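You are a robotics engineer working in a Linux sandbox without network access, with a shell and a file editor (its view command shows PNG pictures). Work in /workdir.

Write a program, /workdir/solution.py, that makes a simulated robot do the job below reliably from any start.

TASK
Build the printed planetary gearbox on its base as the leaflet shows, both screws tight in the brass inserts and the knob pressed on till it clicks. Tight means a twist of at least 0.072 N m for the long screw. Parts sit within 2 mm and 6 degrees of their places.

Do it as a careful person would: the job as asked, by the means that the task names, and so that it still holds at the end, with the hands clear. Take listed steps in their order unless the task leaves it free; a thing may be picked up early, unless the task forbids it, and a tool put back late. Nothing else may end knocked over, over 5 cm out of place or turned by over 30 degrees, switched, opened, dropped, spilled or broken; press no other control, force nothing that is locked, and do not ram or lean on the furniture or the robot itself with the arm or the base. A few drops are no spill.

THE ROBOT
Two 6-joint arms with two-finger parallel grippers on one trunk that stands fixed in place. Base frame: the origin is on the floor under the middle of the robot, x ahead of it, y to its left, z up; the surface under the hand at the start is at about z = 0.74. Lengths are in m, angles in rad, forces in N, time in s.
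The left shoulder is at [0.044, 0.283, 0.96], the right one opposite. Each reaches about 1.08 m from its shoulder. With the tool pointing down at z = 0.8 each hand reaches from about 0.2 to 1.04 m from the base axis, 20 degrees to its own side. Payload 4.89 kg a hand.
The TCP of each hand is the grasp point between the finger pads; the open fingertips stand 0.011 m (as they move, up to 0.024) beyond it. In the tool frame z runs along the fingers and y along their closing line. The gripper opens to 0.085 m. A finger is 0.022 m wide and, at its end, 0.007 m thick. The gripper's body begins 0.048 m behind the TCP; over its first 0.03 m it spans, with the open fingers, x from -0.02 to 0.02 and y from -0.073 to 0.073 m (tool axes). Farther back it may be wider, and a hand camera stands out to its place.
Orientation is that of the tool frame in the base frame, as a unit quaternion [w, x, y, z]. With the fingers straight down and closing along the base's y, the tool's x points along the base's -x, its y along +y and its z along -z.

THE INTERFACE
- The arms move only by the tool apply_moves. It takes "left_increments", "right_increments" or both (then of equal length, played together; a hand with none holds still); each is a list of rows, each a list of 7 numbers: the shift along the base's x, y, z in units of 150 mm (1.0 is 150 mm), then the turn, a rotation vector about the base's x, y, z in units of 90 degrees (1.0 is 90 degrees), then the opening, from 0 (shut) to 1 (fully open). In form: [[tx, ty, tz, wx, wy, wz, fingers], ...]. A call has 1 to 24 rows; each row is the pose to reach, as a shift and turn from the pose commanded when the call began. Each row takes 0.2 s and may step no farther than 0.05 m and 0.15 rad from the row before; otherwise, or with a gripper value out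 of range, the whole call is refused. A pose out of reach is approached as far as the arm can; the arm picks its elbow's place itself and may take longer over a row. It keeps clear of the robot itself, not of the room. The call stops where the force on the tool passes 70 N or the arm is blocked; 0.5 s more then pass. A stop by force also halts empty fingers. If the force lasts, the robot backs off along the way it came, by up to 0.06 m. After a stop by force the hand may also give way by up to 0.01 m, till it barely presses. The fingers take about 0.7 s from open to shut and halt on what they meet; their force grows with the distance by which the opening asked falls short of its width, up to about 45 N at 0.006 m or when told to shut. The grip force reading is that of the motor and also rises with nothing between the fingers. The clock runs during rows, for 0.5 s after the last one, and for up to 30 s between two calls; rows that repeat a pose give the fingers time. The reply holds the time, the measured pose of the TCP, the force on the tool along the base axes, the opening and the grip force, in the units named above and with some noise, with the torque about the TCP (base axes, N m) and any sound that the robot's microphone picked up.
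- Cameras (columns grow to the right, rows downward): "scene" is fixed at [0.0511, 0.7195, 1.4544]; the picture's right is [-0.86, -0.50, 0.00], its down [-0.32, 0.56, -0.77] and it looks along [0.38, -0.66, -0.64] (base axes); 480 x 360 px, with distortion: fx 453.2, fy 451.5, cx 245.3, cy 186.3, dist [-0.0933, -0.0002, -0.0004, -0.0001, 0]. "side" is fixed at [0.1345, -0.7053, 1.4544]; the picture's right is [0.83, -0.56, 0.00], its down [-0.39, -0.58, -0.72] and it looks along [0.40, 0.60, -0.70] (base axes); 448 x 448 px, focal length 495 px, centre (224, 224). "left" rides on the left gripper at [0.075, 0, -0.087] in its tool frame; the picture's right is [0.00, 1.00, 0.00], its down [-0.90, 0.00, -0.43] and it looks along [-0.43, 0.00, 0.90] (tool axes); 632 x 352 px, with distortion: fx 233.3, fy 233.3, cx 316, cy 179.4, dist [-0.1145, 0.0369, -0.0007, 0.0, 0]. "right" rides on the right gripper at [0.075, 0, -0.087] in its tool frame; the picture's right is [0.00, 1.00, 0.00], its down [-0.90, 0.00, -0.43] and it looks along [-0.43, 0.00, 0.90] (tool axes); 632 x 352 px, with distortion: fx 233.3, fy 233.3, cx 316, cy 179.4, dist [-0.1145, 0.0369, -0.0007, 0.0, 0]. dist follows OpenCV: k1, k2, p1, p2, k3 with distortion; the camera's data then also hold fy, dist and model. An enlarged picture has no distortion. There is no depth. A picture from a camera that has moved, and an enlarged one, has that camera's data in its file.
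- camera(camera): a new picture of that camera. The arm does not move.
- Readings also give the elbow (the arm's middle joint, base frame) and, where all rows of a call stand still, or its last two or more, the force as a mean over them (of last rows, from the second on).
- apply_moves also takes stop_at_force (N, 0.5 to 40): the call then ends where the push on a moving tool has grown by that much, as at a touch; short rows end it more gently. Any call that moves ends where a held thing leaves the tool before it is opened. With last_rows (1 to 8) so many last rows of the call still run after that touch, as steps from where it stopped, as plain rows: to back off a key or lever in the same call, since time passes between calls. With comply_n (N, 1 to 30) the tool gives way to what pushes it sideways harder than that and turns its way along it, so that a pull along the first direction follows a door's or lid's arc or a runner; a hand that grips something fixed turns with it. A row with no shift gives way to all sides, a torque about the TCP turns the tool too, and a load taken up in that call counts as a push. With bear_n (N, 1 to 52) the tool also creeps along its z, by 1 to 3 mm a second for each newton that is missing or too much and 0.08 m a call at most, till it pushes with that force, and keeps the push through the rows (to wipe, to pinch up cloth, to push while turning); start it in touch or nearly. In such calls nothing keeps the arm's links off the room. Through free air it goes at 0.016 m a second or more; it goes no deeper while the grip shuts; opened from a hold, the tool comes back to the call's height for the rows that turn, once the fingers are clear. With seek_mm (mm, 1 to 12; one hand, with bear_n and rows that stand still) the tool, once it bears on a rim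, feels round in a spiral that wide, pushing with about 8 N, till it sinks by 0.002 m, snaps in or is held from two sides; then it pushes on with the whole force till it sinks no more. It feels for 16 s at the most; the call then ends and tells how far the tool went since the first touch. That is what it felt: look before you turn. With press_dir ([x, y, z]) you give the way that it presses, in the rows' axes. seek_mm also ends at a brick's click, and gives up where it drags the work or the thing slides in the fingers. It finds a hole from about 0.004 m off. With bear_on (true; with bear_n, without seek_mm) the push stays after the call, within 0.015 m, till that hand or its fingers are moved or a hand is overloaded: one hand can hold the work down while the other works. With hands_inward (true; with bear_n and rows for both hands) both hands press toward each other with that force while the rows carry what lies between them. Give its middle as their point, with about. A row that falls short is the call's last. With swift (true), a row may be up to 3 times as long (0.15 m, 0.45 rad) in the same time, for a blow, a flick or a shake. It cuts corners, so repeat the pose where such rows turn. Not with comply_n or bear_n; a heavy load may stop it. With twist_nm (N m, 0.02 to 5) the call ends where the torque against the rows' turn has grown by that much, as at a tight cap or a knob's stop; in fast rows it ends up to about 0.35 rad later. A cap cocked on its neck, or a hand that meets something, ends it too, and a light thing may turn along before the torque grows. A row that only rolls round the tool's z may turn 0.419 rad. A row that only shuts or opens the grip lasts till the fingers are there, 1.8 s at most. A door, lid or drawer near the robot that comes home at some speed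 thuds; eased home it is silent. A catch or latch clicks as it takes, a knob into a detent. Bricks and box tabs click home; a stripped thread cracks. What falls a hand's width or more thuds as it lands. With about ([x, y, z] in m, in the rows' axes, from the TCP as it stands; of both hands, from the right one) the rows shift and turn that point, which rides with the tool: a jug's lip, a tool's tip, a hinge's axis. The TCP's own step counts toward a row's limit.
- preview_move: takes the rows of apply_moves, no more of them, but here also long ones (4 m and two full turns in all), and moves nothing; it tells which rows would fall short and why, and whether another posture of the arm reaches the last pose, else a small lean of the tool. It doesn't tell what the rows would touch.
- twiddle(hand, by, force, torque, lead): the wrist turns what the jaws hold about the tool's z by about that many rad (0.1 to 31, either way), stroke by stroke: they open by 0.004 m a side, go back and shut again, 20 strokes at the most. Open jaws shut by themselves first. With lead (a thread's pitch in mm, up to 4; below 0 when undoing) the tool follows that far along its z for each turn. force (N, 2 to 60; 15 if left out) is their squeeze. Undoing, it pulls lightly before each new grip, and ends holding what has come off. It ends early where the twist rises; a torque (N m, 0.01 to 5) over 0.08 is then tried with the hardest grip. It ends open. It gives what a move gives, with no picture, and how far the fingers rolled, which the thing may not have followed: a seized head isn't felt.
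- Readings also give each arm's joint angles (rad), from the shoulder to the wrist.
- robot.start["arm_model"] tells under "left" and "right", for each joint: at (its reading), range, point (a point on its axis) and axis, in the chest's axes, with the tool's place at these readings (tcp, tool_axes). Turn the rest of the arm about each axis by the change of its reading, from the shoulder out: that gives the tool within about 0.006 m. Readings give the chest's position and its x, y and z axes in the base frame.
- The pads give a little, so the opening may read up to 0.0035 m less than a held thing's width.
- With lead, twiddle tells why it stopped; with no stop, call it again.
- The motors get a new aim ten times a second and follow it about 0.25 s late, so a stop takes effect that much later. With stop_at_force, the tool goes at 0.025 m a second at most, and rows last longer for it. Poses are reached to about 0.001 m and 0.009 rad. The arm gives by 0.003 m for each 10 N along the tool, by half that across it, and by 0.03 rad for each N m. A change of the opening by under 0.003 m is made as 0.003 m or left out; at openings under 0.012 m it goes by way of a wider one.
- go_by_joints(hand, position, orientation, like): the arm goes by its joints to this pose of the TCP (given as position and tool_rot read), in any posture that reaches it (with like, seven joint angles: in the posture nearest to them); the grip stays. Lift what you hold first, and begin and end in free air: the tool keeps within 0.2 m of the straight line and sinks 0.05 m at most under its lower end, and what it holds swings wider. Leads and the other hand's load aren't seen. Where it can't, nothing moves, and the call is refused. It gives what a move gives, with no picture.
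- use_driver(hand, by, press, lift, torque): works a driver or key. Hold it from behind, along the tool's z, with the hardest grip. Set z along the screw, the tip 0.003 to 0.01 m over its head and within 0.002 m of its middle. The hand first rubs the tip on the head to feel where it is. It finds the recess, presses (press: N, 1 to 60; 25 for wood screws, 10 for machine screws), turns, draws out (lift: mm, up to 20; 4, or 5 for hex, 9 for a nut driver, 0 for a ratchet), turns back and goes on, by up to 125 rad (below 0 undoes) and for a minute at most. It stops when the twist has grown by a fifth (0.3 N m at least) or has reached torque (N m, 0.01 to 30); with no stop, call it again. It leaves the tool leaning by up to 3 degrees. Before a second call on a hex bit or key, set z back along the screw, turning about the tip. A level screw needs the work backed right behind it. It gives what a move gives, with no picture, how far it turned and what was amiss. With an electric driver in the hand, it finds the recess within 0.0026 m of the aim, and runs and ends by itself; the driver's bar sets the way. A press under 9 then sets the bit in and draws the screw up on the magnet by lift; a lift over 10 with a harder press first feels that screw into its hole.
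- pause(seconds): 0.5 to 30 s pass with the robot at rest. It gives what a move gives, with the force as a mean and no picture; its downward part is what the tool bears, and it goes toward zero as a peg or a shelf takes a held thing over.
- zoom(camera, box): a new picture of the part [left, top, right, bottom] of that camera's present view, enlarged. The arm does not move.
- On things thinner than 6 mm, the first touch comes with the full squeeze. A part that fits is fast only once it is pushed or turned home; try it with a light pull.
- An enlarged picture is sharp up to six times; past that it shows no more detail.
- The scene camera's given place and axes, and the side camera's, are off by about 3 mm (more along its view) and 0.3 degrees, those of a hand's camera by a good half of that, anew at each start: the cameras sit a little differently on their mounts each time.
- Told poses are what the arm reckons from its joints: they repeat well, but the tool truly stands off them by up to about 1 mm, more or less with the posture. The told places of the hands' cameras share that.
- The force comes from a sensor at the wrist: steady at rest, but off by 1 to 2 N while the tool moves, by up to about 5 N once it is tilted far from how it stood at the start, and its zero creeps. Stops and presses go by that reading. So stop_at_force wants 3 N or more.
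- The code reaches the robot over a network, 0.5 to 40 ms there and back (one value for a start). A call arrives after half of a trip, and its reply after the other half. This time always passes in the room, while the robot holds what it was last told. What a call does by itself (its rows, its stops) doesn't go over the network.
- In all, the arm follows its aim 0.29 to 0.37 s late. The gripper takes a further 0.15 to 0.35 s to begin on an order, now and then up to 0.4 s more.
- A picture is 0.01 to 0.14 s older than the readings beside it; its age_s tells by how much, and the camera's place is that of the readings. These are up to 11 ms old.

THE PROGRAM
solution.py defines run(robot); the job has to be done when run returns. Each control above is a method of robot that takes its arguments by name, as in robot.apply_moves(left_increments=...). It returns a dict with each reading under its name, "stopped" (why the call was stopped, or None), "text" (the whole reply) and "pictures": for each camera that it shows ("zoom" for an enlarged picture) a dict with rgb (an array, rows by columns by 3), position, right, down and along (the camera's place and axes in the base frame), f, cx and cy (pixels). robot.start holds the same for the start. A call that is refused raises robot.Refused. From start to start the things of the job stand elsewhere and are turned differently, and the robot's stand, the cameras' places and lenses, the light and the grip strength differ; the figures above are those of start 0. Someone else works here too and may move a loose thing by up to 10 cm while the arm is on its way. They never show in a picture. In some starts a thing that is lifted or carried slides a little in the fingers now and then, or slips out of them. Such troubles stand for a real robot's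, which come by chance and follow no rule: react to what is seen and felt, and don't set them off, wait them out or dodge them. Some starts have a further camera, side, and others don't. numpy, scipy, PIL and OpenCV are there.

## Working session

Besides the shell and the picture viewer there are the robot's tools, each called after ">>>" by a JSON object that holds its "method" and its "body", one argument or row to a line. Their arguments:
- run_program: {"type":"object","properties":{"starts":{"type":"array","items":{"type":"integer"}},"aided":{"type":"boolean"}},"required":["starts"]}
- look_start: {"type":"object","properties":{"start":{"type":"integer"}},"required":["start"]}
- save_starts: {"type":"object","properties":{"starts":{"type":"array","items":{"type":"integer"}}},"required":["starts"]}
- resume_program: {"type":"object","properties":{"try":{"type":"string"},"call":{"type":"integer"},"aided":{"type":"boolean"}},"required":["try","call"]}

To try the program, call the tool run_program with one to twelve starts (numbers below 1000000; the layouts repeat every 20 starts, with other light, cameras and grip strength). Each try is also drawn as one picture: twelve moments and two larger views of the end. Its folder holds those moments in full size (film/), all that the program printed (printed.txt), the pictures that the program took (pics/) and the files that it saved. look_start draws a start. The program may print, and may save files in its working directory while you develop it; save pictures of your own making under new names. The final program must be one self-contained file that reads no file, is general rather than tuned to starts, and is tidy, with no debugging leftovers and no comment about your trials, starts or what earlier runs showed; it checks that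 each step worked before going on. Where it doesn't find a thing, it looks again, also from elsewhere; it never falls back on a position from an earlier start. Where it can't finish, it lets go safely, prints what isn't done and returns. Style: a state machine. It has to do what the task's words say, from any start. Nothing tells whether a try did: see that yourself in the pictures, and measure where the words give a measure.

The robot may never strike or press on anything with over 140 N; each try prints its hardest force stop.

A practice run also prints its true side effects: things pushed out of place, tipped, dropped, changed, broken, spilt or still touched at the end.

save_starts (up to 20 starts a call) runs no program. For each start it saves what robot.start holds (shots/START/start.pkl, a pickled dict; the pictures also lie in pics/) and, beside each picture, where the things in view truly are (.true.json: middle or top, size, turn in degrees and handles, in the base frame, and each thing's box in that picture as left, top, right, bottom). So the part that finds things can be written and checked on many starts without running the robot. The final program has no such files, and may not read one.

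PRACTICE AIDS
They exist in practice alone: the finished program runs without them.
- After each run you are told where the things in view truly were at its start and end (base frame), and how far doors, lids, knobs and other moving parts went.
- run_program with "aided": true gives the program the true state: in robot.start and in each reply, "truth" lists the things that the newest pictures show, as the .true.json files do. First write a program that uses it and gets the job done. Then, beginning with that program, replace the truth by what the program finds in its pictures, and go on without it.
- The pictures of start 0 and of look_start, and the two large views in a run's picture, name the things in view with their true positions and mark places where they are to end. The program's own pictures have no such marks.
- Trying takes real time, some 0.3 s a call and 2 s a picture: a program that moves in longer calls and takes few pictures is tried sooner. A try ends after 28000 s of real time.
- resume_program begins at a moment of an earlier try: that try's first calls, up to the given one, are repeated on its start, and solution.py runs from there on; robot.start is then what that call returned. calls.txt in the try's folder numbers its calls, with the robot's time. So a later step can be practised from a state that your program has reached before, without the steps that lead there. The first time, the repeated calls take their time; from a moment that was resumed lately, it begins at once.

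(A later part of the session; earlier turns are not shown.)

```bash
cd /workdir; tail -c +29001 src/j_build.py; cat dev/dv.py dev/fake.py; cat /tmp/a.py; cat dev/m5.py | head -40; cat tools/lg.sh tools/tr.sh tools/p.py
```

```text
"""dev helpers: load source pieces, saved pictures, overlays"""
import sys, json, glob, os, pickle, types
import numpy as np, cv2
np.set_printoptions(precision=4,suppress=True,linewidth=200)
sys.path.insert(0,'/workdir/tools')
from mont import mont
def source(): return ''.join(open(f).read() for f in sorted(glob.glob(os.environ.get('SRC','/workdir/src')+'/*.py')))
def module():
    m=types.ModuleType('gearbox'); sys.modules['gearbox']=m
    open('/workdir/dev/_all.py','w').write(source()) if os.access('/workdir/dev',os.W_OK) and os.getcwd().startswith('/workdir') and 'runs' not in os.getcwd() else None
    exec(compile(source(),'/workdir/dev/_all.py','exec'),m.__dict__); return m
G=module()
calR=np.array([0.579,-1.584,0.988,-0.098,0.470,2.677,-0.245])*1e-3
calL=np.array([0.556,-1.687,1.339,-0.184,-0.639,0.894,3.38])*1e-3
def pic(path):
    d=json.load(open(path[:-4]+'.json')); d['rgb']=cv2.imread(path)[:,:,::-1].copy(); return d
def load(path,cal=np.zeros(7),blinds=()):
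    p=pic(path); return G.View(p,cal,blinds)
def overlay(view,shape,place,crop=None,k=2,im=None):
    im=cv2.resize(view.rgb[:,:,::-1],None,fx=k,fy=k,interpolation=cv2.INTER_CUBIC) if im is None else im
    pts,n,px,w=view.match(shape,place,1.8)
    uv=view.project(G.carry(place,pts)); e=np.abs(((uv-px)*n).sum(1))
    al=min(1.5,max(0.6,0.15e-3*view.scale(place[:3,3])))
    for p,ok in zip(uv,(w>0.4)&(e<al)):
        cv2.circle(im,tuple((((p+.5)*k-.5)*16).astype(int)),16,(0,255,0) if ok else (255,0,255),-1,cv2.LINE_AA,4)
    if crop and len(uv):
        c=((uv.min(0)+uv.max(0))/2*k).astype(int); h=int(max((uv.max(0)-uv.min(0)).max()*k*0.62,30))
        im=cv2.resize(cv2.getRectSubPix(im,(2*h,2*h),tuple(map(float,c))),(crop,crop),interpolation=cv2.INTER_AREA)
    elif crop: im=np.zeros((crop,crop,3),np.uint8)
    return im
def ortho(view,place,hx,hy,res,z=0):
    X,Y=np.meshgrid(np.arange(-hx,hx,res),-np.arange(-hy,hy,res))
    uv=view.project(G.carry(place,np.stack([X,Y,0*X+z],-1))).astype(np.float32)
    return cv2.remap(view.rgb,uv[...,0],uv[...,1],cv2.INTER_CUBIC)[:,:,::-1].copy()
def gridlines(im,hx,hy,res,every=0.01):
    for x in np.arange(-int(hx/every),int(hx/every)+1):
        u=int(round((x*every+hx)/res)); cv2.line(im,(u,0),(u,6),(0,255,255)); cv2.putText(im,str(int(round(x*every*1000))),(u-8,18),0,0.3,(0,255,255))
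    for y in np.arange(-int(hy/every),int(hy/every)+1):
        v=int(round((hy-y*every)/res)); cv2.line(im,(0,v),(6,v),(0,255,255)); cv2.putText(im,str(int(round(y*every*1000))),(8,v+3),0,0.3,(0,255,255))
    return im
def show(T): return '[%7.2f %7.2f %7.2f] yaw %6.1f tilt %4.1f'%(*(T[:3,3]*1e3),np.degrees(G.yaw_of(T)),np.degrees(G.tilt_of(T)))
def ray(v,uv): return G.unit(v.camera[:3,:3]@np.r_[(np.array(uv)-v.centre)/v.focal,1])
def tri(obs):
    A=np.zeros((3,3)); b=np.zeros(3)
    for v,uv in obs:
        d=ray(v,uv); M=np.eye(3)-np.outer(d,d); A+=M; b+=M@v.eye
    return np.linalg.solve(A,b)
def fitdims(build,dims,groups,free=(0,1,5),reaches=(6,4,2.5,2,1.8)):
    dims=np.array(dims,float)+0.0031; places=[p for _,p in groups]; nf=len(free); nd=len(dims)
    def mv(p,d):
        e=np.zeros(6); e[list(free)]=d*1e-3; return G.pose(p[:3,3]+e[:3],G.turn(e[3:])@p[:3,:3])
    for r in list(reaches)+[reaches[-1]]*4:
      for rep in range(2):
        sh=build(*dims); M=[]
        for (views,_),p in zip(groups,places):
            for v in views:
                eye=G.carry(G.inverse(p),v.eye)
                keep=Shape_nohide(sh).edges(eye); vis=~sh.hides(keep[:,:3],eye)&v.shows(G.carry(p,keep[:,:3]))
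                pts,n,px,w=v.match(sh,p,r); M.append((v,eye,vis,n,px,w))
        def res(x):
            s=Shape_nohide(build(*x[:nd])); o=[]; k=0
            for gi,((views,_),p) in enumerate(zip(groups,places)):
                q=mv(p,x[nd+nf*gi:nd+nf*gi+nf])
                for _ in views:
                    v,eye,vis,n,px,w=M[k]; k+=1
                    e=s.edges(eye)
                    if len(e)!=len(vis): return None
                    o.append(((v.project(G.carry(q,e[vis,:3]))-px)*n).sum(1))
            return np.concatenate(o)
        x=np.r_[dims,np.zeros(nf*len(groups))]; e0=res(x); J=[]
        for i in range(len(x)):
            for h in (1e-4,-1e-4):
                e=res(x+np.eye(len(x))[i]*h)
                if e is not None: break
            J.append((e-e0)/h)
        J=np.array(J).T; W=np.concatenate([m[5] for m in M]); d=np.zeros(len(x))
        for _ in range(4):
            w=W/(1+((e0+J@d)/(0.35*r))**2)**2
            d=-np.linalg.solve(J.T@(J*w[:,None])+0.5*np.eye(len(x)),J.T@(e0*w))
        x=x+d; dims=x[:nd]; places=[mv(p,x[nd+nf*i:nd+nf*i+nf]) for i,p in enumerate(places)]
    return dims,places
def Shape_nohide(sh):
    s=G.Shape(); s.lines=sh.lines; s.sides=sh.sides; return s
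"""kinematic stand-in for the robot: real survey pictures, every later fit returns its prior"""
import sys,os,glob,pickle,time; sys.path.insert(0,'/workdir/dev')
run=sys.argv[1]; os.makedirs('/tmp/fake/'+run,exist_ok=True)
import dv; from dv import G,np,pic,show
import wrap as W
from scipy.spatial.transform import Rotation
os.chdir('/tmp/fake/'+run)
N=int(run.split('start')[-1])
class Refused(Exception): pass
class Fake:
    Refused=Refused
    def __init__(s):
        s.start=pickle.load(open('/workdir/shots/%d/start.pkl'%(N%20),'rb')); s.T={}; s.w={}; s.t=0; s.k=0
        s.pics=sorted(glob.glob('/workdir/runs/%s/pics/*_zoom.png'%run))[:8]; s.seat={}
        for h in ('left','right'):
            w,x,y,z=s.start[h+'_tool_rot']; s.T[h]=G.pose(s.start[h+'_position'],Rotation.from_quat([x,y,z,w]).as_matrix()); s.w[h]=0.085
            s.seat[h]=G.inverse(s.T[h])@G.camera_pose(s.start['pictures'][h])
    def reply(s):
        r={'t':s.t,'stopped':None,'text':''}
        for h,T in s.T.items():
            x,y,z,w=Rotation.from_matrix(T[:3,:3]).as_quat(); r.update({h+'_tool_rot':[w,x,y,z],h+'_position':T[:3,3].copy(),h+'_width':s.w[h],h+'_force':[0,0,0]})
        return r
    def apply_moves(s,left_increments=None,right_increments=None,**o):
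        h='left' if left_increments else 'right'; rows=np.array(left_increments or right_increments); assert 1<=len(rows)<=24
        prev=np.zeros(3),np.eye(3)
        for r in rows:
            cur=r[:3]*0.15,G.turn(r[3:6]*np.pi/2)
            if np.linalg.norm(cur[0]-prev[0])>0.05 or np.linalg.norm(G.turn_vector(cur[1]@prev[1].T))>0.15 or not 0<=r[6]<=1: raise Refused('row too long')
            prev=cur
        T=s.T[h]; s.T[h]=G.pose(T[:3,3]+cur[0],cur[1]@T[:3,:3]); s.t+=0.2*len(rows)+0.5; s.w[h]=rows[-1,6]*0.085
        B=s.B
        if B.steadying and h=='left' and o.get('stop_at_force')==5: s.T[h][2,3]+=0.005
        if B.part is not None and B.hand.name==h and s.w[h]<B.part.kind.width and (B.hand.load or np.linalg.norm(B.part.middle-s.T[h][:3,3])<0.04): s.w[h]=B.part.kind.width-0.001
        return s.reply()
    def use_driver(s,**k): return dict(s.reply(),stopped='the twist has grown')
    def pause(s,**k): return s.reply()
    def zoom(s,camera,box):
        r=s.reply(); s.k+=1
        if s.k<=8: p=pic(s.pics[s.k-1])
        else:
            C=s.T[camera]@s.seat[camera]; z=632/(box[2]-box[0]); f=233.3*z
            p=dict(position=C[:3,3],right=C[:3,0],down=C[:3,1],along=C[:3,2],f=f,cx=(316-box[0])*z,cy=(179-box[1])*z,rgb=np.zeros((352,632,3),np.uint8))
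            if s.k==9: stub()
        r['pictures']={'zoom':p}; return r
def stub():
    real=G.fit
    G.fit=lambda shape,views,place,*a,**k:real(shape,views,place,*a,**k) if views[0].rgb.any() else G.Fit(place,0.9,100); G.locate=lambda kind,views,place,*a,**k:G.Fit(place,0.9,100)
    G.fit_held=lambda kind,views,tool,grasp:(G.Fit(tool@grasp,0.9,100),False)
    G.to_tooth=lambda k,v,p:p; G.calibrate=lambda v,sh,p:(np.zeros(7),p)
    G.rummage=lambda kind,v,pt,g:G.Fit(G.shift(*pt[:2],0.74),0.9,100)
F=Fake()
old=[f for f in sorted(glob.glob('state*.pkl')) if f!='state0000.pkl'][:1] if len(sys.argv)<3 else []
for f in glob.glob('state*.pkl'):
    if f not in old: os.remove(f)
def hook(B,state):
    F.B=B
    if old:
        F.k=99; stub()
        for h in (B.left,B.right): F.T[h.name]=h.tool; F.w[h.name]=h.width
W.main(F,hook=hook,resume=os.path.abspath(old[0]) if old else None)
import sys; sys.path.insert(0,'/workdir/dev')
from dv import *
import wrap as W, re
class R: pass
def st(run,call):
    fs=sorted(glob.glob(f'/workdir/runs/{run}/state*.pkl')); f=[f for f in fs if int(f[-8:-4])<=call][-1]
    return W.unpick(f,R())[1]
def axis(h,tool):
    across,wrist,out,up=h.joints(tool); UP=G.UP
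    ahead,distance=np.cross(across,UP),np.hypot(out,up)
    cosine=(G.UPPER_ARM**2+distance**2-G.FOREARM**2)/(2*G.UPPER_ARM*distance)
    slope=np.arctan2(up,out)+np.arccos(np.clip(cosine,-1,1))
    elbow=h.shoulder+G.UPPER_ARM*(np.cos(slope)*ahead+np.sin(slope)*UP)
    return across,wrist,wrist+h.side*0.13*across,elbow
if __name__=='__main__':
  for run,call,dz in (('023_start76',74,0.003),('023_start69',601,0),('023_start69',610,0),('022_start45',0,0)):
    if call==0: continue
    B=st(run,call); h=B.right; tool=G.shift(z=dz)@B.approach
    across,wrist,end,elbow=axis(h,tool)
    d=[t for t in B.loose if t.kind is G.DRIVER][0]
    print(run,'tool',show(tool@G.DOWN),'driver',show(d.place)); print(' wrist',wrist,'end',end,'elbow',elbow,'shoulder',h.shoulder)
    top=G.carry(d.place,[(x,y,0.224) for x in np.linspace(-.021,.021,7) for y in np.linspace(-.021,.021,7)])
    for name,a,b in (('forearm',end,elbow),('w1',wrist,end)):
        t=np.clip((top-a)@(b-a)/((b-a)@(b-a)),0,1); D=np.linalg.norm(top-(a+t[:,None]*(b-a)),axis=1); k=D.argmin()
        print('  ',name,'dist %.3f at t=%.2f'%(D[k],t[k]),'offset',top[k]-(a+t[k]*(b-a)),'across',(top[k]-(a+t[k]*(b-a)))@across)
    rel=B.relief(B.part); print('   gap',rel.gap(h.arm_points(tool),rel.known))
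import sys; sys.path.insert(0,'/workdir/dev')
from dv import *
import re
def mount(run):
    l=[l for l in open(f'/workdir/runs/{run}/log.txt') if 'mount right' in l][0]
    return np.array(re.search(r'\[(.*?)\]',l).group(1).split(),float)*1e-3
def picof(run,call):
    fs=sorted(glob.glob(f'/workdir/runs/{run}/pics/*zoom.png'))
    calls=[int(l.split()[0]) for l in open(f'/workdir/runs/{run}/calls.txt') if 'zoom' in l]
    return fs[len(fs)-len(calls)+calls.index(call)]
def view(run,call): return load(picof(run,call),mount(run))
if __name__=='__main__':
    ims=[]
    for c in (118,120):
        v=view('017_start4',c); p,_=G.locate(G.PLANET,[v],G.shift(0.5246,-0.1576,0.74),G.doubts(2,0.01,0,0))
        ims.append(gridlines(ortho(v,p,0.011,0.011,0.00003,0.011),0.011,0.011,0.00003,0.002))
    for c in (187,189):
        v=view('017_start0',c); p,_=G.locate(G.RING,[v],G.shift(0.45287,0.15535,0.74)@G.spin(np.radians(43.1)),G.doubts(2,0.01,0,0.02))
        ims.append(gridlines(ortho(v,p,0.033,0.033,0.00009,0.024),0.033,0.033,0.00009,0.005))
    mont(ims,'/tmp/a.jpg',2)
#!/bin/bash
# compact log view: RUN [from call] [to call] [width]
grep -v "stopped in row.*force on the tool changed" /workdir/runs/$1/log.txt | grep -v "apply_moves: hardest press\|apply_moves: stops so far: [0-9, a-zN]*$" | grep -v "<take_survey\|go<park" | awk -v a=${2:-0} -v b=${3:-99999} '{ if (match($0,/(#|call )[0-9]+/)) { s=substr($0,RSTART,RLENGTH); gsub(/[^0-9]/,"",s); n=s+0 } if (n>=a && n<=b) print }' | sed 's/  */ /g; s/\[ /[/g; s/the screws tightened and the driver back in its block/DRV/; s/ real [0-9]* cpu [0-9]*//; s/| hardest press[^|]*//; s/stops so far[^|]*//' | cut -c1-${4:-150}
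#!/bin/bash
# troubles only
for r in "$@"; do echo "--- $r"; awk '/^==/ {last=$0} /^[a-zA-Z]/ && !/^\/|^END/ {print substr(last,1,70) " >> " $0}' /workdir/runs/$r/log.txt | sed 's/the screws tightened and the driver back in its block/DRV/g; s/\[[^]]*\] //; s/ real.* >>/ >>/' | cut -c1-150; done
import sys; sys.path.insert(0,'/workdir/dev')
from m5 import *
run=sys.argv[1]; calls=list(map(int,sys.argv[2:]))
mont([picof(run,c) for c in calls],'/workdir/v/a.jpg',2,1,calls)
```

```bash
cd /workdir; tools/tr.sh 023_start69 023_start70 023_start72 023_start73 023_start74 023_start75 023_start78 023_start79; grep -n "upper ring" runs/023_start70/log.txt | head -30
```

```text
--- 023_start69
== pick call 70 t=172 >> the output carrier: the hand did not get to its place
== pick call 309 t=583 >> planet 3 of stage 2: it does not lie as it seemed to
== carry call 346 t=645 >> the upper ring: the gearbox is not where it was
== insert call 357 t=667 >> the upper ring: it does not go in
== drive call  >> DRV: the controller broke the call off; the robot may have moved
== pick call 593 t=1156 >> the knob: the fingers met something
== report call 628 t=1218 >> The gearbox is built.
--- 023_start70
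== insert call 321 t=600 >> the upper ring: it does not go in
== insert call 340 t=646 >> the upper ring: it does not go in
== insert call 355 t=685 >> the upper ring: it does not go in
== report call 611 t=1209 >> The gearbox is built.
--- 023_start72
== insert call 335 t=610 >> the upper ring: it does not go in
== report call 578 t=1107 >> The gearbox is built.
--- 023_start73
== carry call 121 t=254 >> planet 2 of stage 1: it slipped out of the fingers
== drive call  >> DRV: the controller broke the call off; the robot may have moved
== report call 577 t=1115 >> The gearbox is built.
--- 023_start74
== insert call 139 t=272 >> planet 3 of stage 1: it does not go in
== insert call 159 t=316 >> planet 3 of stage 1: it does not go in
== insert call 174 t=354 >> planet 3 of stage 1: it does not go in
== carry call 201 t=416 >> planet 3 of stage 1: it slipped out of the fingers
== carry call 268 t=544 >> dowel 1: it slipped out of the fingers
== search call 271 t=550 >> dowel 1: it is not to be seen
== search call 332 t=700 >> dowel 1: it is not to be seen
== search call 370 t=792 >> dowel 1: it is not to be seen
== search call 431 t=948 >> dowel 1: it is not to be seen
== search call 492 t=1102 >> dowel 1: it is not to be seen
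== search call 530 t=1190 >> dowel 1: it is not to be seen
== search call 591 t=1349 >> dowel 1: it is not to be seen
== search call 652 t=1501 >> dowel 1: it is not to be seen
== report call 692 t=1596 >> Not done: dowel 1; dowel 2; the lower ring; the middle carrier; planet 1 of stage 2; planet 2 of stage 2; planet 3 of sta
--- 023_start75
== report call 533 t=978 >> The gearbox is built.
--- 023_start78
== report call 543 t=1008 >> The gearbox is built.
--- 023_start79
== pick call 201 t=375 >> the lower ring: the fingers did not close on it
== pick call 4 >> DRV: it is not where it was
== search call >> DRV: it is not to be seen
== drive call  >> DRV: the controller broke the call off; the robot may have moved
== drive call  >> DRV: it is not clear how it sits in the fingers
== drive call  >> DRV: it is not clear how it sits in the fingers
== insert call >> DRV: it does not go in
== report call 793 t=2008 >> The gearbox is built.
351:== choose [the upper ring] call 308 t=578 real 1150 cpu 84
353:== pick [the upper ring] call 308 t=578 real 1150 cpu 84
361:== carry [the upper ring] call 318 t=595 real 1177 cpu 84
366:== insert [the upper ring] call 321 t=600 real 1188 cpu 85
382:the upper ring: it does not go in
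383:== recover [the upper ring] call 336 t=641 real 1419 cpu 85
385:== carry [the upper ring] call 337 t=644 real 1428 cpu 85
390:== insert [the upper ring] call 340 t=646 real 1433 cpu 85
402:the upper ring: it does not go in
403:== recover [the upper ring] call 351 t=681 real 1804 cpu 86
405:== carry [the upper ring] call 352 t=683 real 1813 cpu 86
410:== insert [the upper ring] call 355 t=685 real 1819 cpu 86
424:the upper ring: it does not go in
425:== recover [the upper ring] call 368 t=723 real 2088 cpu 86
427:== set_down [the upper ring] call 369 t=725 real 2099 cpu 86
431:== choose [the upper ring] call 373 t=735 real 2115 cpu 87
433:== pick [the upper ring] call 373 t=735 real 2115 cpu 87
440:== carry [the upper ring] call 382 t=747 real 2134 cpu 88
445:== insert [the upper ring] call 385 t=751 real 2143 cpu 88
451:== release [the upper ring] call 391 t=766 real 2232 cpu 88
454:== check [the upper ring] call 393 t=769 real 2246 cpu 88
```

```bash
cd /workdir; tools/lg.sh 023_start70 308 396 130; echo; tools/lg.sh 023_start70 195 235 130
```

```text
 check #308 [443.27 6.39 803.21] yaw -75.6 tilt 0.1 share 0.89 moved -0.05 -0.06 1.21
== choose [the upper ring] call 308 t=578
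 plan left [256.45 308.06 771.12] yaw 6.2 tilt 14.3 part [259.02 308.34 740.00] yaw 6.2 tilt 0.0
== pick [the upper ring] call 308 t=578
 measure_part #312 [259.97 308.40 740.44] yaw 5.9 tilt 0.6 share 0.76 moved 0.94 0.06 0.44
 go<pick #313 l [264.20 309.00 794.90] yaw 6.2 tilt 14.4 err 0.8 0.1 -0.3 F 1.2 -0.0 0.9 w 70.1 
 settle<pick #314 l [263.60 308.60 795.10] yaw 6.4 tilt 14.4 err 0.7 -0.3 -0.3 F 0.7 0.2 1.2 w 70.1 
 go<pick #315 l [258.10 307.70 771.90] yaw 6.4 tilt 14.3 err 1.2 -0.5 0.3 F 0.9 0.3 1.2 w 70.1 
 set_fingers<pick #316 l [258.20 308.00 772.10] yaw 6.2 tilt 14.3 err 1.3 -0.2 0.5 F 0.7 -0.0 3.7 w 58.0 
 go<rise #317 l [257.80 308.00 811.10] yaw 6.2 tilt 14.3 err 0.9 -0.2 -0.5 F 0.4 0.1 0.7 w 58.0 
 grasp #318 [260.25 307.92 779.39] yaw 6.7 tilt 0.1 share 0.87 in tool -0.60 -0.40 -0.10 
== carry [the upper ring] call 318 t=595
 grasp #320 [474.77 20.05 863.27] yaw 2.1 tilt 0.2 share 0.84 in tool -0.46 -0.32 -0.25 
 measure_stack #321 [435.14 19.97 740.00] yaw 1.7 tilt 0.0 share 0.71 moved 0.01 0.24 -0.00
 dowel_drift #321 [456.97 43.13 750.00] yaw -95.8 tilt 0.1 share 0.05 moved 0.01 -0.02 -0.00
 dowel_drift #321 [413.32 -3.23 749.99] yaw -80.8 tilt 0.2 share 0.91 moved -0.02 -0.03 -0.01
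== insert [the upper ring] call 321 t=600
 go<insert #322 l [433.40 20.10 894.20] yaw 1.7 tilt 14.2 err 0.5 -0.2 -0.7 F 0.5 0.1 0.6 w 58.0 
 go<insert #323 l [433.70 20.00 862.50] yaw 1.7 tilt 14.2 err 0.8 -0.3 -0.0 F 0.6 0.0 0.8 w 58.0 
 settle<insert #324 l [433.70 20.00 862.00] yaw 1.7 tilt 14.2 err 1.4 -0.5 -0.6 F 0.4 0.2 0.7 w 58.0 
 settle<insert #325 l [432.50 20.80 862.80] yaw 1.7 tilt 14.2 err 0.8 0.2 -0.1 F 0.6 0.3 0.5 w 58.0 
 settle<insert #326 l [432.90 19.50 862.50] yaw 1.7 tilt 14.2 err 1.0 -0.7 -0.2 F 0.5 0.3 0.7 w 58.0 
 settle<insert #327 l [432.60 20.50 862.80] yaw 1.7 tilt 14.2 err 0.7 -0.2 0.0 F 0.7 0.0 0.7 w 58.0 
 go<insert #328 l [432.50 20.40 844.30] yaw 1.8 tilt 14.2 err 0.7 -0.2 23.8 F 0.6 -0.2 2.7 w 58.0 STOP
 wiggle<insert #329 l [433.20 20.00 843.50] yaw 2.0 tilt 14.1 err 1.4 -0.6 0.2 F 0.9 -0.7 3.2 w 58.0 
 go<insert #330 l [433.80 20.20 843.40] yaw 2.0 tilt 14.3 err 2.0 -0.4 22.9 F 0.8 -1.0 3.6 w 58.0 STOP
 wiggle<insert #331 l [433.70 19.70 843.30] yaw 1.7 tilt 14.1 err 1.9 -0.9 0.9 F 0.9 -0.8 4.5 w 58.0 
 go<insert #332 l [433.40 19.70 843.10] yaw 1.5 tilt 13.7 err 1.6 -0.9 22.6 F 1.3 -0.2 3.6 w 58.0 STOP
 wiggle<insert #333 l [433.50 19.80 843.10] yaw 1.6 tilt 14.4 err 1.7 -0.8 1.0 F 1.6 -1.0 6.0 w 58.0 
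 go<insert #334 l [433.90 20.00 843.10] yaw 1.6 tilt 14.1 err 2.1 -0.6 22.6 F 1.1 -1.1 3.9 w 58.0 STOP
 wiggle<insert #335 l [433.70 19.70 843.00] yaw 1.7 tilt 14.1 err 1.9 -0.9 0.9 F 1.1 -1.1 5.5 w 58.0 
 go<insert #336 l [433.20 19.90 843.20] yaw 1.7 tilt 13.9 err 1.4 -0.7 22.7 F 1.0 -1.3 4.2 w 58.0 STOP
the upper ring: it does not go in
== recover [the upper ring] call 336 t=641
 go<rise #337 l [432.90 20.60 863.50] yaw 1.8 tilt 14.5 err 1.1 -0.0 -1.0 F 0.7 -0.1 0.5 w 58.0 
== carry [the upper ring] call 337 t=644
 grasp #339 [475.06 20.40 862.47] yaw 2.1 tilt 0.2 share 0.85 in tool -0.44 -0.35 0.05 
 measure_stack #340 [435.62 19.98 740.00] yaw 1.8 tilt 0.0 share 0.66 moved 0.48 0.01 0.00
 dowel_drift #340 [457.45 43.13 750.00] yaw -95.7 tilt 0.3 share 0.07 moved 0.03 -0.03 -0.00
 dowel_drift #340 [413.85 -3.23 749.99] yaw -80.7 tilt 0.3 share 0.82 moved 0.03 -0.03 -0.01
== insert [the upper ring] call 340 t=646
 go<insert #341 l [434.60 20.10 893.80] yaw 1.8 tilt 14.5 err 1.3 -0.3 -0.9 F 0.3 -0.3 0.6 w 58.0 
 go<insert #342 l [433.30 20.50 863.60] yaw 1.8 tilt 14.5 err 0.0 0.1 0.8 F 0.7 -0.1 0.9 w 58.0 
 go<insert #343 l [432.90 19.80 844.10] yaw 1.7 tilt 14.7 err -0.5 -0.4 23.3 F 0.5 -0.1 2.0 w 58.0 STOP
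 wiggle<insert #344 l [433.10 19.70 844.10] yaw 1.6 tilt 14.2 err -0.3 -0.5 1.0 F -0.2 -0.2 4.5 w 58.0 
 go<insert #345 l [432.70 19.40 844.00] yaw 1.7 tilt 14.4 err -0.7 -0.8 23.2 F 0.9 -0.1 1.6 w 58.0 STOP
 wiggle<insert #346 l [433.40 20.00 844.00] yaw 1.7 tilt 14.5 err 0.0 -0.2 1.0 F 0.0 -0.5 4.0 w 58.0 
 go<insert #347 l [433.00 19.70 843.90] yaw 1.7 tilt 14.5 err -0.4 -0.5 23.1 F 0.6 0.0 2.2 w 58.0 STOP
 wiggle<insert #348 l [433.10 19.70 843.80] yaw 1.5 tilt 14.6 err -0.3 -0.5 0.9 F 0.2 0.2 3.7 w 58.0 
 go<insert #349 l [432.80 19.40 843.80] yaw 1.6 tilt 14.5 err -0.6 -0.8 23.0 F 0.7 -0.3 2.0 w 58.0 STOP
 wiggle<insert #350 l [432.90 19.70 843.80] yaw 1.7 tilt 14.2 err -0.5 -0.5 1.0 F -0.1 -0.1 4.1 w 58.0 
 go<insert #351 l [432.50 19.40 843.70] yaw 1.7 tilt 14.2 err -0.9 -0.8 22.9 F 0.3 -0.4 2.0 w 58.0 STOP
the upper ring: it does not go in
== recover [the upper ring] call 351 t=681
 go<rise #352 l [433.40 20.00 864.10] yaw 1.7 tilt 14.2 err 0.0 -0.2 -0.7 F 0.4 -0.2 0.3 w 58.0 
== carry [the upper ring] call 352 t=683
 grasp #354 [474.37 21.79 862.91] yaw 2.0 tilt 0.1 share 0.82 in tool -0.56 -0.08 -0.42 
 measure_stack #355 [435.20 19.99 740.00] yaw 1.6 tilt 0.0 share 0.62 moved -0.42 0.01 -0.00
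 dowel_drift #355 [457.05 43.12 750.00] yaw -95.9 tilt 0.0 share 0.00 moved 0.00 -0.01 -0.00
 dowel_drift #355 [413.29 -3.12 749.99] yaw -80.9 tilt 0.4 share 0.81 moved -0.07 0.02 -0.01
== insert [the upper ring] call 355 t=685
 go<insert #356 l [432.60 19.30 894.00] yaw 1.7 tilt 14.2 err -0.3 -0.6 -0.9 F 0.5 -0.2 0.6 w 58.0 
 go<insert #357 l [432.40 20.10 862.00] yaw 1.7 tilt 14.2 err -0.5 0.2 -0.4 F 0.5 -0.4 0.8 w 58.0 
 settle<insert #358 l [432.60 19.50 862.70] yaw 1.7 tilt 14.2 err -0.7 -0.2 0.0 F 0.7 -0.2 0.3 w 58.0 
 settle<insert #359 l [433.40 19.70 862.20] yaw 1.7 tilt 14.2 err -0.2 -0.3 -0.2 F 0.6 0.1 0.6 w 58.0 
 go<insert #360 l [433.20 20.20 844.00] yaw 1.7 tilt 14.2 err -0.2 0.2 23.6 F 0.8 0.4 2.5 w 58.0 STOP
 wiggle<insert #361 l [433.20 20.10 843.60] yaw 1.7 tilt 13.8 err -0.2 0.1 0.6 F 1.0 0.6 3.8 w 58.0 
 go<insert #362 l [433.30 20.50 843.60] yaw 1.7 tilt 13.9 err -0.1 0.5 23.2 F 0.9 0.2 3.0 w 58.0 STOP
 wiggle<insert #363 l [433.80 20.00 843.50] yaw 1.6 tilt 14.1 err 0.4 -0.0 0.9 F 1.1 0.8 5.7 w 58.0 
 go<insert #364 l [434.00 20.20 843.50] yaw 1.7 tilt 13.9 err 0.6 0.2 23.1 F 0.8 0.1 2.4 w 58.0 STOP
 wiggle<insert #365 l [433.40 20.50 843.30] yaw 1.5 tilt 13.8 err 0.0 0.5 0.8 F 1.1 0.6 3.9 w 58.0 
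 go<insert #366 l [433.70 20.30 843.20] yaw 1.6 tilt 13.7 err 0.3 0.3 22.8 F 0.4 0.3 2.5 w 58.0 STOP
 wiggle<insert #367 l [433.60 19.40 843.50] yaw 1.5 tilt 14.1 err 0.2 -0.6 1.3 F 1.2 0.6 4.0 w 58.0 
 go<insert #368 l [434.10 19.60 843.30] yaw 1.5 tilt 14.1 err 0.7 -0.4 22.9 F 0.8 0.8 3.2 w 58.0 STOP
the upper ring: it does not go in
== recover [the upper ring] call 368 t=723
 go<rise #369 l [433.10 19.50 863.90] yaw 1.5 tilt 14.3 err -0.3 -0.5 -0.5 F 0.8 -0.4 0.3 w 58.0 
== set_down [the upper ring] call 369 t=725
 go<lower_to #371 l [260.60 15.80 771.80] yaw -29.6 tilt 14.4 err -0.3 -0.5 2.4 F 0.3 0.1 1.4 w 58.0 STOP
 set_fingers<let_go #372 l [260.60 15.80 771.80] yaw -29.6 tilt 14.4 err -0.3 -0.5 0.0 F 0.5 0.3 1.0 w 62.8 
 go<rise #373 l [260.60 16.10 801.80] yaw -29.6 tilt 14.4 err -0.3 -0.2 -0.0 F 0.4 0.1 0.6 w 62.8 
== choose [the upper ring] call 373 t=735
 plan left [263.00 15.00 767.48] yaw -29.7 tilt 0.0 part [263.00 15.00 740.00] yaw -29.7 tilt 0.0
== pick [the upper ring] call 373 t=735
 measure_part #377 [262.52 14.57 740.16] yaw -29.5 tilt 0.4 share 0.74 moved -0.48 -0.43 0.16
 go<pick #378 l [262.50 14.80 788.30] yaw -29.0 tilt 0.4 err -0.0 0.1 0.7 F 0.6 -0.2 -0.0 w 70.1 
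 go<pick #379 l [262.70 14.80 768.00] yaw -29.0 tilt 0.4 err 0.2 0.1 0.4 F 0.4 -0.3 0.2 w 70.1 
 set_fingers<pick #380 l [262.70 14.70 768.20] yaw -29.0 tilt 0.4 err 0.2 0.0 0.6 F 0.2 -0.1 1.7 w 58.0 
 go<rise #381 l [262.60 14.40 807.70] yaw -29.0 tilt 0.4 err 0.1 -0.3 0.1 F 0.1 0.0 -0.5 w 58.0 
 grasp #382 [262.85 13.99 779.57] yaw -29.3 tilt 0.0 share 0.85 in tool -0.54 -0.25 0.09 
== carry [the upper ring] call 382 t=747
 grasp #384 [474.90 21.36 872.60] yaw 2.3 tilt 0.3 share 0.76 in tool -0.44 -0.05 -0.05 
 measure_stack #385 [435.81 20.44 740.00] yaw 1.6 tilt 0.0 share 0.53 moved 0.61 0.44 -0.00
 dowel_drift #385 [457.66 43.63 749.99] yaw -95.9 tilt 0.4 share 0.57 moved -0.01 0.07 -0.01
 dowel_drift #385 [413.94 -2.60 750.00] yaw -80.9 tilt 0.5 share 0.81 moved -0.01 0.09 -0.00
== insert [the upper ring] call 385 t=751
 go<insert #386 l [435.00 20.30 900.80] yaw 2.5 tilt 0.8 err -0.5 0.4 -0.1 F -0.1 -0.1 -0.2 w 58.0 
 go<insert #387 l [435.60 19.30 859.20] yaw 2.5 tilt 0.8 err 0.1 -0.6 0.2 F 0.2 -0.3 0.0 w 58.0 
 settle<insert #388 l [435.10 20.40 858.90] yaw 2.5 tilt 0.8 err -0.6 0.1 0.0 F 0.4 -0.2 -0.1 w 58.0 
 settle<insert #389 l [435.60 19.50 859.60] yaw 2.5 tilt 0.8 err -0.5 -0.5 0.7 F 0.3 -0.1 -0.1 w 58.0 
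 go<insert #391 l [436.50 19.60 822.30] yaw 2.5 tilt 0.7 err 0.4 -1.0 5.3 F -0.2 0.0 0.9 w 58.0 STOP
== release [the upper ring] call 391 t=766
 set_fingers<let_go #392 l [436.50 19.60 822.40] yaw 2.5 tilt 0.7 err 0.4 -0.9 0.1 F 0.0 -0.1 0.5 w 62.8 
 go<rise #393 l [435.90 20.10 852.50] yaw 2.5 tilt 0.7 err -0.2 -0.4 0.2 F -0.2 -0.4 0.1 w 62.8 
== check [the upper ring] call 393 t=769
 go<rise #394 l [435.60 20.10 882.60] yaw 2.5 tilt 0.7 err -0.5 -0.4 0.3 F 0.1 -0.1 0.2 w 62.8 
 check #395 [436.45 19.33 793.69] yaw 2.2 tilt 0.3 share 0.86 moved 0.64 -1.11 -0.31
== choose [the sun gear] call 395 t=771
 plan left [384.44 -95.05 784.48] yaw -15.0 tilt 0.0 part [384.44 -95.05 740.00] yaw -0.0 tilt 0.0
== pick [the sun gear] call 395 t=771

 measure_part #197 [513.33 235.18 739.87] yaw 55.4 tilt 0.2 share 0.79 moved 1.15 0.18 -0.13
 go<pick #198 l [513.60 235.40 787.90] yaw -34.2 tilt 0.2 err 0.3 0.2 0.6 F 0.8 0.6 0.3 w 70.1 
 go<pick #199 l [513.70 235.40 767.60] yaw -34.2 tilt 0.2 err 0.4 0.2 0.3 F 0.3 0.3 0.5 w 70.1 
 set_fingers<pick #200 l [513.70 235.40 767.70] yaw -34.2 tilt 0.2 err 0.4 0.2 0.4 F 0.3 0.4 0.6 w 58.0 
 go<rise #201 l [513.40 235.20 807.40] yaw -34.2 tilt 0.2 err 0.1 0.0 0.1 F 0.3 0.6 -0.3 w 58.0 
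 grasp #202 [512.97 235.26 779.98] yaw 55.4 tilt 0.1 share 0.81 in tool 0.20 -0.15 -0.41 
== carry [the lower ring] call 202 t=386
 grasp #204 [475.86 21.53 872.81] yaw 91.8 tilt 0.4 share 0.75 in tool 0.46 -0.36 -0.43 
 measure_stack #205 [435.22 20.03 740.00] yaw 1.5 tilt 0.0 share 0.67 moved -0.24 -0.14 0.00
 dowel_drift #205 [457.08 43.13 750.00] yaw -96.0 tilt 0.2 share 0.51 moved -0.03 0.00 -0.00
 dowel_drift #205 [413.34 -3.08 749.99] yaw -81.0 tilt 0.1 share 0.72 moved 0.01 -0.02 -0.01
== insert [the lower ring] call 205 t=390
 go<insert #206 l [436.50 20.20 900.40] yaw 2.2 tilt 0.3 err 0.6 -0.3 0.2 F 0.4 0.3 0.0 w 58.0 
 go<insert #207 l [436.60 20.00 858.40] yaw 2.2 tilt 0.3 err 0.7 -0.5 0.0 F 0.4 0.1 -0.0 w 58.0 
 settle<insert #208 l [435.80 20.70 858.30] yaw 2.2 tilt 0.3 err 0.3 -0.1 -0.1 F 0.6 0.2 0.0 w 58.0 
 go<insert #210 l [435.80 20.50 797.90] yaw 2.2 tilt 0.3 err 0.3 -0.3 5.5 F 0.5 0.0 1.0 w 58.0 STOP
== release [the lower ring] call 210 t=406
 set_fingers<let_go #211 l [435.80 20.50 797.80] yaw 2.2 tilt 0.3 err 0.3 -0.3 -0.1 F 0.6 0.4 0.6 w 62.8 
 go<rise #212 l [435.70 20.30 827.70] yaw 2.2 tilt 0.3 err 0.2 -0.5 -0.2 F 0.5 0.5 0.0 w 62.8 
== check [the lower ring] call 212 t=410
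 go<rise #213 l [435.60 20.40 857.50] yaw 2.2 tilt 0.3 err 0.1 -0.4 -0.4 F 0.5 0.5 0.1 w 62.8 
 check #214 [435.17 19.97 770.06] yaw 91.8 tilt 0.2 share 0.78 moved -0.05 -0.06 0.06
== choose [the middle carrier] call 214 t=412
 plan right [283.94 -362.93 777.51] yaw 10.6 tilt 14.3 part [282.85 -363.14 740.00] yaw 40.6 tilt 0.0
== pick [the middle carrier] call 216 t=421
 measure_part #220 [282.87 -362.60 740.29] yaw 40.6 tilt 0.4 share 0.81 moved 0.01 0.53 0.29
 go<pick #221 r [289.80 -360.60 800.30] yaw 10.8 tilt 14.3 err 0.1 0.6 -0.4 F 0.6 -0.2 -0.5 w 52.0 
 settle<pick #222 r [290.00 -361.50 801.10] yaw 10.8 tilt 14.3 err 0.4 0.2 0.2 F -0.0 -0.1 -0.3 w 52.4 
 go<pick #223 r [284.00 -362.50 778.10] yaw 10.8 tilt 14.3 err 0.2 0.3 0.3 F 0.3 -0.3 -0.1 w 52.0 
 set_fingers<pick #224 r [284.10 -362.50 778.30] yaw 10.8 tilt 14.3 err 0.3 0.3 0.5 F 0.2 -0.3 0.5 w 40.0 
 go<rise #225 r [283.50 -362.60 817.80] yaw 10.8 tilt 14.3 err -0.3 0.2 0.0 F 0.1 -0.3 -0.4 w 40.0 
 grasp #226 [282.73 -363.43 779.63] yaw 40.6 tilt 0.8 share 0.78 in tool -0.38 -0.44 0.08 
== carry [the middle carrier] call 226 t=438
 grasp #228 [460.20 36.34 839.59] yaw 62.6 tilt 0.4 share 0.80 in tool 0.15 -0.49 0.25 
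 measure_stack #229 [434.63 19.41 740.00] yaw 1.9 tilt 0.0 share 0.84 moved -0.59 -0.62 -0.00
== insert [the middle carrier] call 229 t=444
 go<insert #230 r [435.70 20.70 878.40] yaw 33.3 tilt 14.5 err -0.0 0.4 -0.2 F 0.1 -0.2 -0.4 w 40.0 
 go<insert #231 r [436.10 20.80 834.10] yaw 33.3 tilt 14.5 err 0.4 0.5 -0.1 F 0.1 -0.3 -0.3 w 40.0 
 settle<insert #232 r [436.10 20.80 833.80] yaw 33.3 tilt 14.5 err 0.5 0.7 -0.5 F 0.0 -0.2 -0.4 w 40.0 
 settle<insert #233 r [435.40 20.30 834.80] yaw 33.3 tilt 14.5 err 0.0 0.5 0.2 F 0.5 -0.1 -0.2 w 40.0 
 settle<insert #234 r [435.40 20.30 834.50] yaw 33.3 tilt 14.5 err -0.3 0.4 0.3 F -0.0 -0.0 -0.3 w 40.0 
 go<insert #235 r [435.90 20.50 819.10] yaw 33.3 tilt 14.6 err 0.2 0.6 4.9 F 0.1 -0.4 0.7 w 40.0 STOP
== release [the middle carrier] call 235 t=457
```

```bash
cd /workdir; tools/lg.sh 023_start72 330 362 130; echo; tools/lg.sh 023_start69 346 385 130
```

```text
 set_fingers<pick #330 r [495.40 83.40 767.80] yaw 43.1 tilt 0.4 err 0.7 0.4 0.1 F -0.4 -0.1 0.8 w 58.0 
 go<rise #331 r [495.10 83.40 807.00] yaw 43.1 tilt 0.4 err 0.4 0.4 -0.7 F -0.7 -0.7 -0.5 w 58.0 
 grasp #332 [495.82 83.50 779.45] yaw 43.4 tilt 0.0 share 0.88 in tool -0.24 -0.45 -0.06 
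== carry [the upper ring] call 332 t=605
 grasp #334 [595.18 -149.94 872.58] yaw -6.5 tilt 0.0 share 0.91 in tool -0.27 0.44 -0.09 
 measure_stack #335 [555.11 -146.70 740.00] yaw 173.5 tilt 0.0 share 0.65 moved -0.07 -0.14 -0.00
 dowel_drift #335 [530.26 -166.50 750.00] yaw -89.0 tilt 0.3 share 0.67 moved 0.04 0.02 -0.00
 dowel_drift #335 [580.02 -126.83 749.99] yaw -104.0 tilt 0.3 share 0.64 moved 0.02 0.04 -0.01
== insert [the upper ring] call 335 t=610
 go<insert #336 r [554.40 -146.80 900.60] yaw -6.8 tilt 0.5 err 0.2 0.5 -0.2 F -0.1 -0.2 0.0 w 58.0 
 go<insert #337 r [554.70 -146.70 859.10] yaw -6.8 tilt 0.5 err 0.5 0.6 0.6 F -0.9 -0.2 0.1 w 58.0 
 settle<insert #338 r [554.80 -146.90 857.90] yaw -6.8 tilt 0.5 err 0.9 0.8 -0.2 F 0.1 -0.3 -0.3 w 58.0 
 settle<insert #339 r [553.60 -147.00 858.50] yaw -6.8 tilt 0.5 err 0.1 1.0 -0.1 F 0.4 0.0 -0.5 w 58.0 
 settle<insert #340 r [554.40 -147.40 858.30] yaw -6.8 tilt 0.5 err 0.5 0.8 -0.3 F 0.2 -0.7 -0.4 w 58.0 
 go<insert #341 r [554.50 -147.10 840.30] yaw -6.8 tilt 0.4 err 0.4 0.9 23.8 F -0.3 0.0 1.5 w 58.0 STOP
 wiggle<insert #342 r [554.90 -146.90 839.90] yaw -7.1 tilt 0.4 err 0.8 1.1 0.6 F -0.7 -0.1 3.4 w 58.0 
 go<insert #343 r [554.90 -146.60 839.70] yaw -7.1 tilt 0.4 err 0.8 1.4 23.2 F -0.9 0.0 3.1 w 58.0 STOP
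 wiggle<insert #344 r [554.60 -146.90 839.40] yaw -7.1 tilt 0.6 err 0.5 1.1 0.7 F -1.3 0.3 5.7 w 58.0 
 go<insert #345 r [554.10 -146.10 839.20] yaw -7.0 tilt 0.5 err -0.0 1.9 22.7 F -1.1 -0.8 3.3 w 58.0 STOP
 wiggle<insert #346 r [554.30 -146.80 839.00] yaw -6.9 tilt 0.6 err 0.2 1.2 0.8 F -1.2 0.4 5.3 w 58.0 
 go<insert #347 r [554.30 -146.60 839.20] yaw -6.9 tilt 0.6 err 0.2 1.4 22.7 F -0.7 -0.5 3.0 w 58.0 STOP
 wiggle<insert #348 r [554.30 -147.30 839.20] yaw -6.9 tilt 0.6 err 0.2 0.7 1.0 F -1.3 1.1 5.8 w 58.0 
 go<insert #349 r [554.10 -146.40 839.00] yaw -6.9 tilt 0.5 err -0.0 1.6 22.5 F -1.1 -0.1 3.6 w 58.0 STOP
the upper ring: it does not go in
== recover [the upper ring] call 349 t=650
 go<rise #350 r [554.40 -147.30 859.80] yaw -6.9 tilt 0.8 err 0.3 0.7 -0.7 F -0.6 -0.4 -0.6 w 58.0 
== carry [the upper ring] call 350 t=652
 grasp #352 [595.01 -151.00 872.85] yaw -6.7 tilt 0.2 share 0.91 in tool -0.48 0.03 0.24 
 measure_stack #353 [554.77 -147.01 740.00] yaw 173.4 tilt 0.0 share 0.62 moved -0.34 -0.31 0.00
 dowel_drift #353 [529.79 -166.74 750.00] yaw -89.1 tilt 0.4 share 0.79 moved -0.05 0.04 -0.00
 dowel_drift #353 [579.62 -127.17 750.01] yaw -104.1 tilt 0.6 share 0.50 moved -0.07 0.07 0.01
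== insert [the upper ring] call 353 t=655
 go<insert #354 r [554.70 -147.00 900.40] yaw -6.9 tilt 1.3 err 0.4 0.3 -0.4 F 0.2 -0.7 0.1 w 58.0 
 go<insert #355 r [554.60 -146.40 858.50] yaw -6.9 tilt 1.3 err 0.3 0.9 -0.3 F -0.2 -0.7 0.5 w 58.0 
 settle<insert #356 r [554.30 -147.30 858.30] yaw -6.9 tilt 1.3 err 0.4 0.7 -0.8 F 0.2 -0.3 0.4 w 58.0 
 go<insert #358 r [554.00 -147.20 822.20] yaw -6.9 tilt 1.2 err 0.5 0.4 5.4 F 0.5 -0.5 0.8 w 58.0 STOP
== release [the upper ring] call 358 t=668
 set_fingers<let_go #359 r [554.00 -147.20 822.20] yaw -6.9 tilt 1.2 err 0.5 0.4 0.0 F 0.2 -0.5 0.5 w 62.8 
 go<rise #360 r [554.00 -147.40 852.10] yaw -6.9 tilt 1.2 err 0.5 0.2 -0.1 F -0.1 -0.2 0.7 w 62.8 
== check [the upper ring] call 360 t=671
 go<rise #361 r [554.00 -147.50 882.20] yaw -6.9 tilt 1.2 err 0.5 0.1 -0.0 F -0.7 -0.2 0.6 w 62.8 
 check #362 [554.90 -147.29 794.16] yaw -6.8 tilt 0.1 share 0.87 moved 0.14 -0.28 0.16
== choose [the sun gear] call 362 t=673
 plan right [280.68 -422.42 787.93] yaw 15.0 tilt 14.3 part [280.25 -422.53 740.00] yaw -0.0 tilt 0.0
== pick [the sun gear] call 362 t=673

 grasp #346 [559.89 -50.42 772.75] yaw 47.5 tilt 0.9 share 0.92 in tool 0.13 0.19 7.31 MOVED
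== carry [the upper ring] call 346 t=645
 grasp #348 [424.87 -126.10 871.82] yaw 97.9 tilt 0.3 share 0.85 in tool -0.30 0.02 0.24 
 measure_stack #349 [387.76 -132.51 740.00] yaw 96.2 tilt 0.0 share 0.15 moved 3.34 -0.72 0.00
the upper ring: the gearbox is not where it was
== recover [the upper ring] call 349 t=648
 go<rise #350 l [425.50 -126.40 906.60] yaw 7.9 tilt 1.3 err 0.6 0.4 -0.2 F -0.0 -0.9 -1.0 w 58.1 
 <genexpr> #354 [387.49 -132.53 740.00] yaw 99.6 tilt 0.0 share 0.65 moved 3.07 -0.75 -0.00
 <genexpr> #354 [387.57 -132.52 740.00] yaw 99.5 tilt 0.0 share 0.65 moved -0.84 -0.73 0.00
 <genexpr> #354 [387.56 -132.51 740.00] yaw 10.0 tilt 0.0 share 0.54 moved -0.86 -0.73 -0.00
 <genexpr> #354 [387.49 -132.53 740.00] yaw 99.7 tilt 0.0 share 0.67 moved -0.92 -0.75 -0.00
== carry [the upper ring] call 354 t=655
 grasp #356 [426.92 -125.55 872.58] yaw 100.1 tilt 0.3 share 0.86 in tool -0.53 -0.23 0.17 
 measure_stack #357 [387.78 -132.70 740.00] yaw 99.7 tilt 0.0 share 0.59 moved 0.29 -0.17 0.00
 dowel_drift #357 [361.78 -114.34 750.00] yaw -87.8 tilt 0.1 share 0.25 moved -0.02 -0.00 0.00
 dowel_drift #357 [413.70 -151.03 750.01] yaw -102.8 tilt 0.5 share 0.59 moved -0.07 0.04 0.01
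== insert [the upper ring] call 357 t=667
 go<insert #358 l [389.20 -132.20 907.50] yaw 10.1 tilt 1.4 err 0.9 0.8 0.3 F -0.3 -1.0 -0.6 w 58.1 
 go<insert #359 l [388.60 -132.60 865.70] yaw 10.1 tilt 1.4 err 0.3 0.4 -0.0 F -0.3 -1.1 -0.7 w 58.1 
 settle<insert #360 l [388.60 -132.60 865.40] yaw 10.1 tilt 1.4 err 0.4 0.6 -0.3 F -0.4 -0.8 -0.8 w 58.1 
 go<insert #361 l [388.70 -132.80 846.90] yaw 10.1 tilt 1.3 err 0.7 0.3 23.2 F -0.1 -1.6 1.0 w 58.1 STOP
 wiggle<insert #362 l [388.40 -133.20 846.40] yaw 10.0 tilt 1.4 err 0.4 -0.1 0.5 F -0.3 -1.6 2.2 w 58.1 
 go<insert #363 l [388.50 -133.00 846.50] yaw 10.0 tilt 1.4 err 0.5 0.1 22.8 F -0.8 -1.9 1.9 w 58.1 STOP
 wiggle<insert #364 l [388.30 -132.90 846.50] yaw 10.1 tilt 1.1 err 0.3 0.2 1.0 F -0.2 -1.7 2.3 w 58.1 
 go<insert #365 l [388.20 -133.40 846.30] yaw 10.0 tilt 1.0 err 0.2 -0.3 22.6 F -0.3 -0.8 0.4 w 58.1 STOP
 wiggle<insert #366 l [388.70 -133.30 846.40] yaw 10.2 tilt 1.0 err 0.7 -0.2 1.1 F -0.4 -1.7 2.2 w 58.1 
 go<insert #367 l [388.60 -133.20 846.40] yaw 10.1 tilt 1.1 err 0.6 -0.1 22.7 F -0.4 -1.2 0.7 w 58.1 STOP
 wiggle<insert #368 l [388.40 -133.10 846.40] yaw 9.9 tilt 1.2 err 0.4 0.0 1.0 F -0.1 -1.6 2.2 w 58.1 
 go<insert #369 l [388.60 -133.70 846.20] yaw 9.9 tilt 1.2 err 0.6 -0.6 22.5 F -0.2 -1.3 0.7 w 58.1 STOP
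the upper ring: it does not go in
== recover [the upper ring] call 369 t=704
 go<rise #370 l [388.00 -132.10 866.80] yaw 9.9 tilt 1.2 err 0.0 1.0 -0.9 F -0.1 -0.8 -1.1 w 58.1 
== carry [the upper ring] call 370 t=706
 grasp #372 [427.24 -125.33 871.61] yaw 99.9 tilt 0.2 share 0.86 in tool -0.24 -0.40 0.44 
 measure_stack #373 [387.76 -132.51 740.00] yaw 99.5 tilt 0.0 share 0.56 moved -0.02 0.19 -0.00
 dowel_drift #373 [361.90 -114.01 749.99] yaw -88.0 tilt 0.3 share 0.70 moved 0.04 0.02 -0.01
 dowel_drift #373 [413.68 -151.03 749.99] yaw -103.0 tilt 0.2 share 0.54 moved 0.02 -0.03 -0.01
== insert [the upper ring] call 373 t=708
 go<insert #374 l [388.50 -131.60 907.10] yaw 9.9 tilt 1.2 err 0.4 0.7 -0.0 F -0.4 -0.9 -0.8 w 58.1 
 go<insert #375 l [388.60 -132.10 865.80] yaw 9.9 tilt 1.2 err 0.5 0.2 -0.2 F -0.1 -0.9 -0.7 w 58.1 
 settle<insert #376 l [388.60 -132.10 865.40] yaw 9.9 tilt 1.2 err 0.7 0.4 -0.7 F -0.3 -0.9 -0.7 w 58.1 
 settle<insert #377 l [388.50 -132.10 866.00] yaw 9.9 tilt 1.2 err 0.9 0.6 -0.5 F -0.1 -0.9 -0.8 w 58.1 
 go<insert #379 l [388.10 -132.20 829.00] yaw 9.9 tilt 1.1 err 0.3 0.5 5.0 F -0.3 -0.9 0.6 w 58.1 STOP
== release [the upper ring] call 379 t=722
 set_fingers<let_go #380 l [388.00 -132.20 829.00] yaw 9.9 tilt 1.1 err 0.2 0.5 0.0 F -0.2 -1.0 0.1 w 62.9 
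 go<rise #381 l [388.20 -132.50 859.40] yaw 9.9 tilt 1.1 err 0.4 0.2 0.4 F -0.4 -0.7 -0.6 w 62.9 
== check [the upper ring] call 381 t=726
 go<rise #382 l [388.10 -132.20 888.70] yaw 9.9 tilt 1.1 err 0.3 0.5 -0.3 F -0.5 -0.6 -0.3 w 62.9 
 check #383 [387.55 -132.29 793.97] yaw 99.9 tilt 0.0 share 0.84 moved -0.22 0.22 -0.03
== choose [the sun gear] call 383 t=727
 plan left [288.15 -102.57 784.48] yaw -15.0 tilt 0.0 part [288.15 -102.57 740.00] yaw -0.0 tilt 0.0
== pick [the sun gear] call 383 t=727
```

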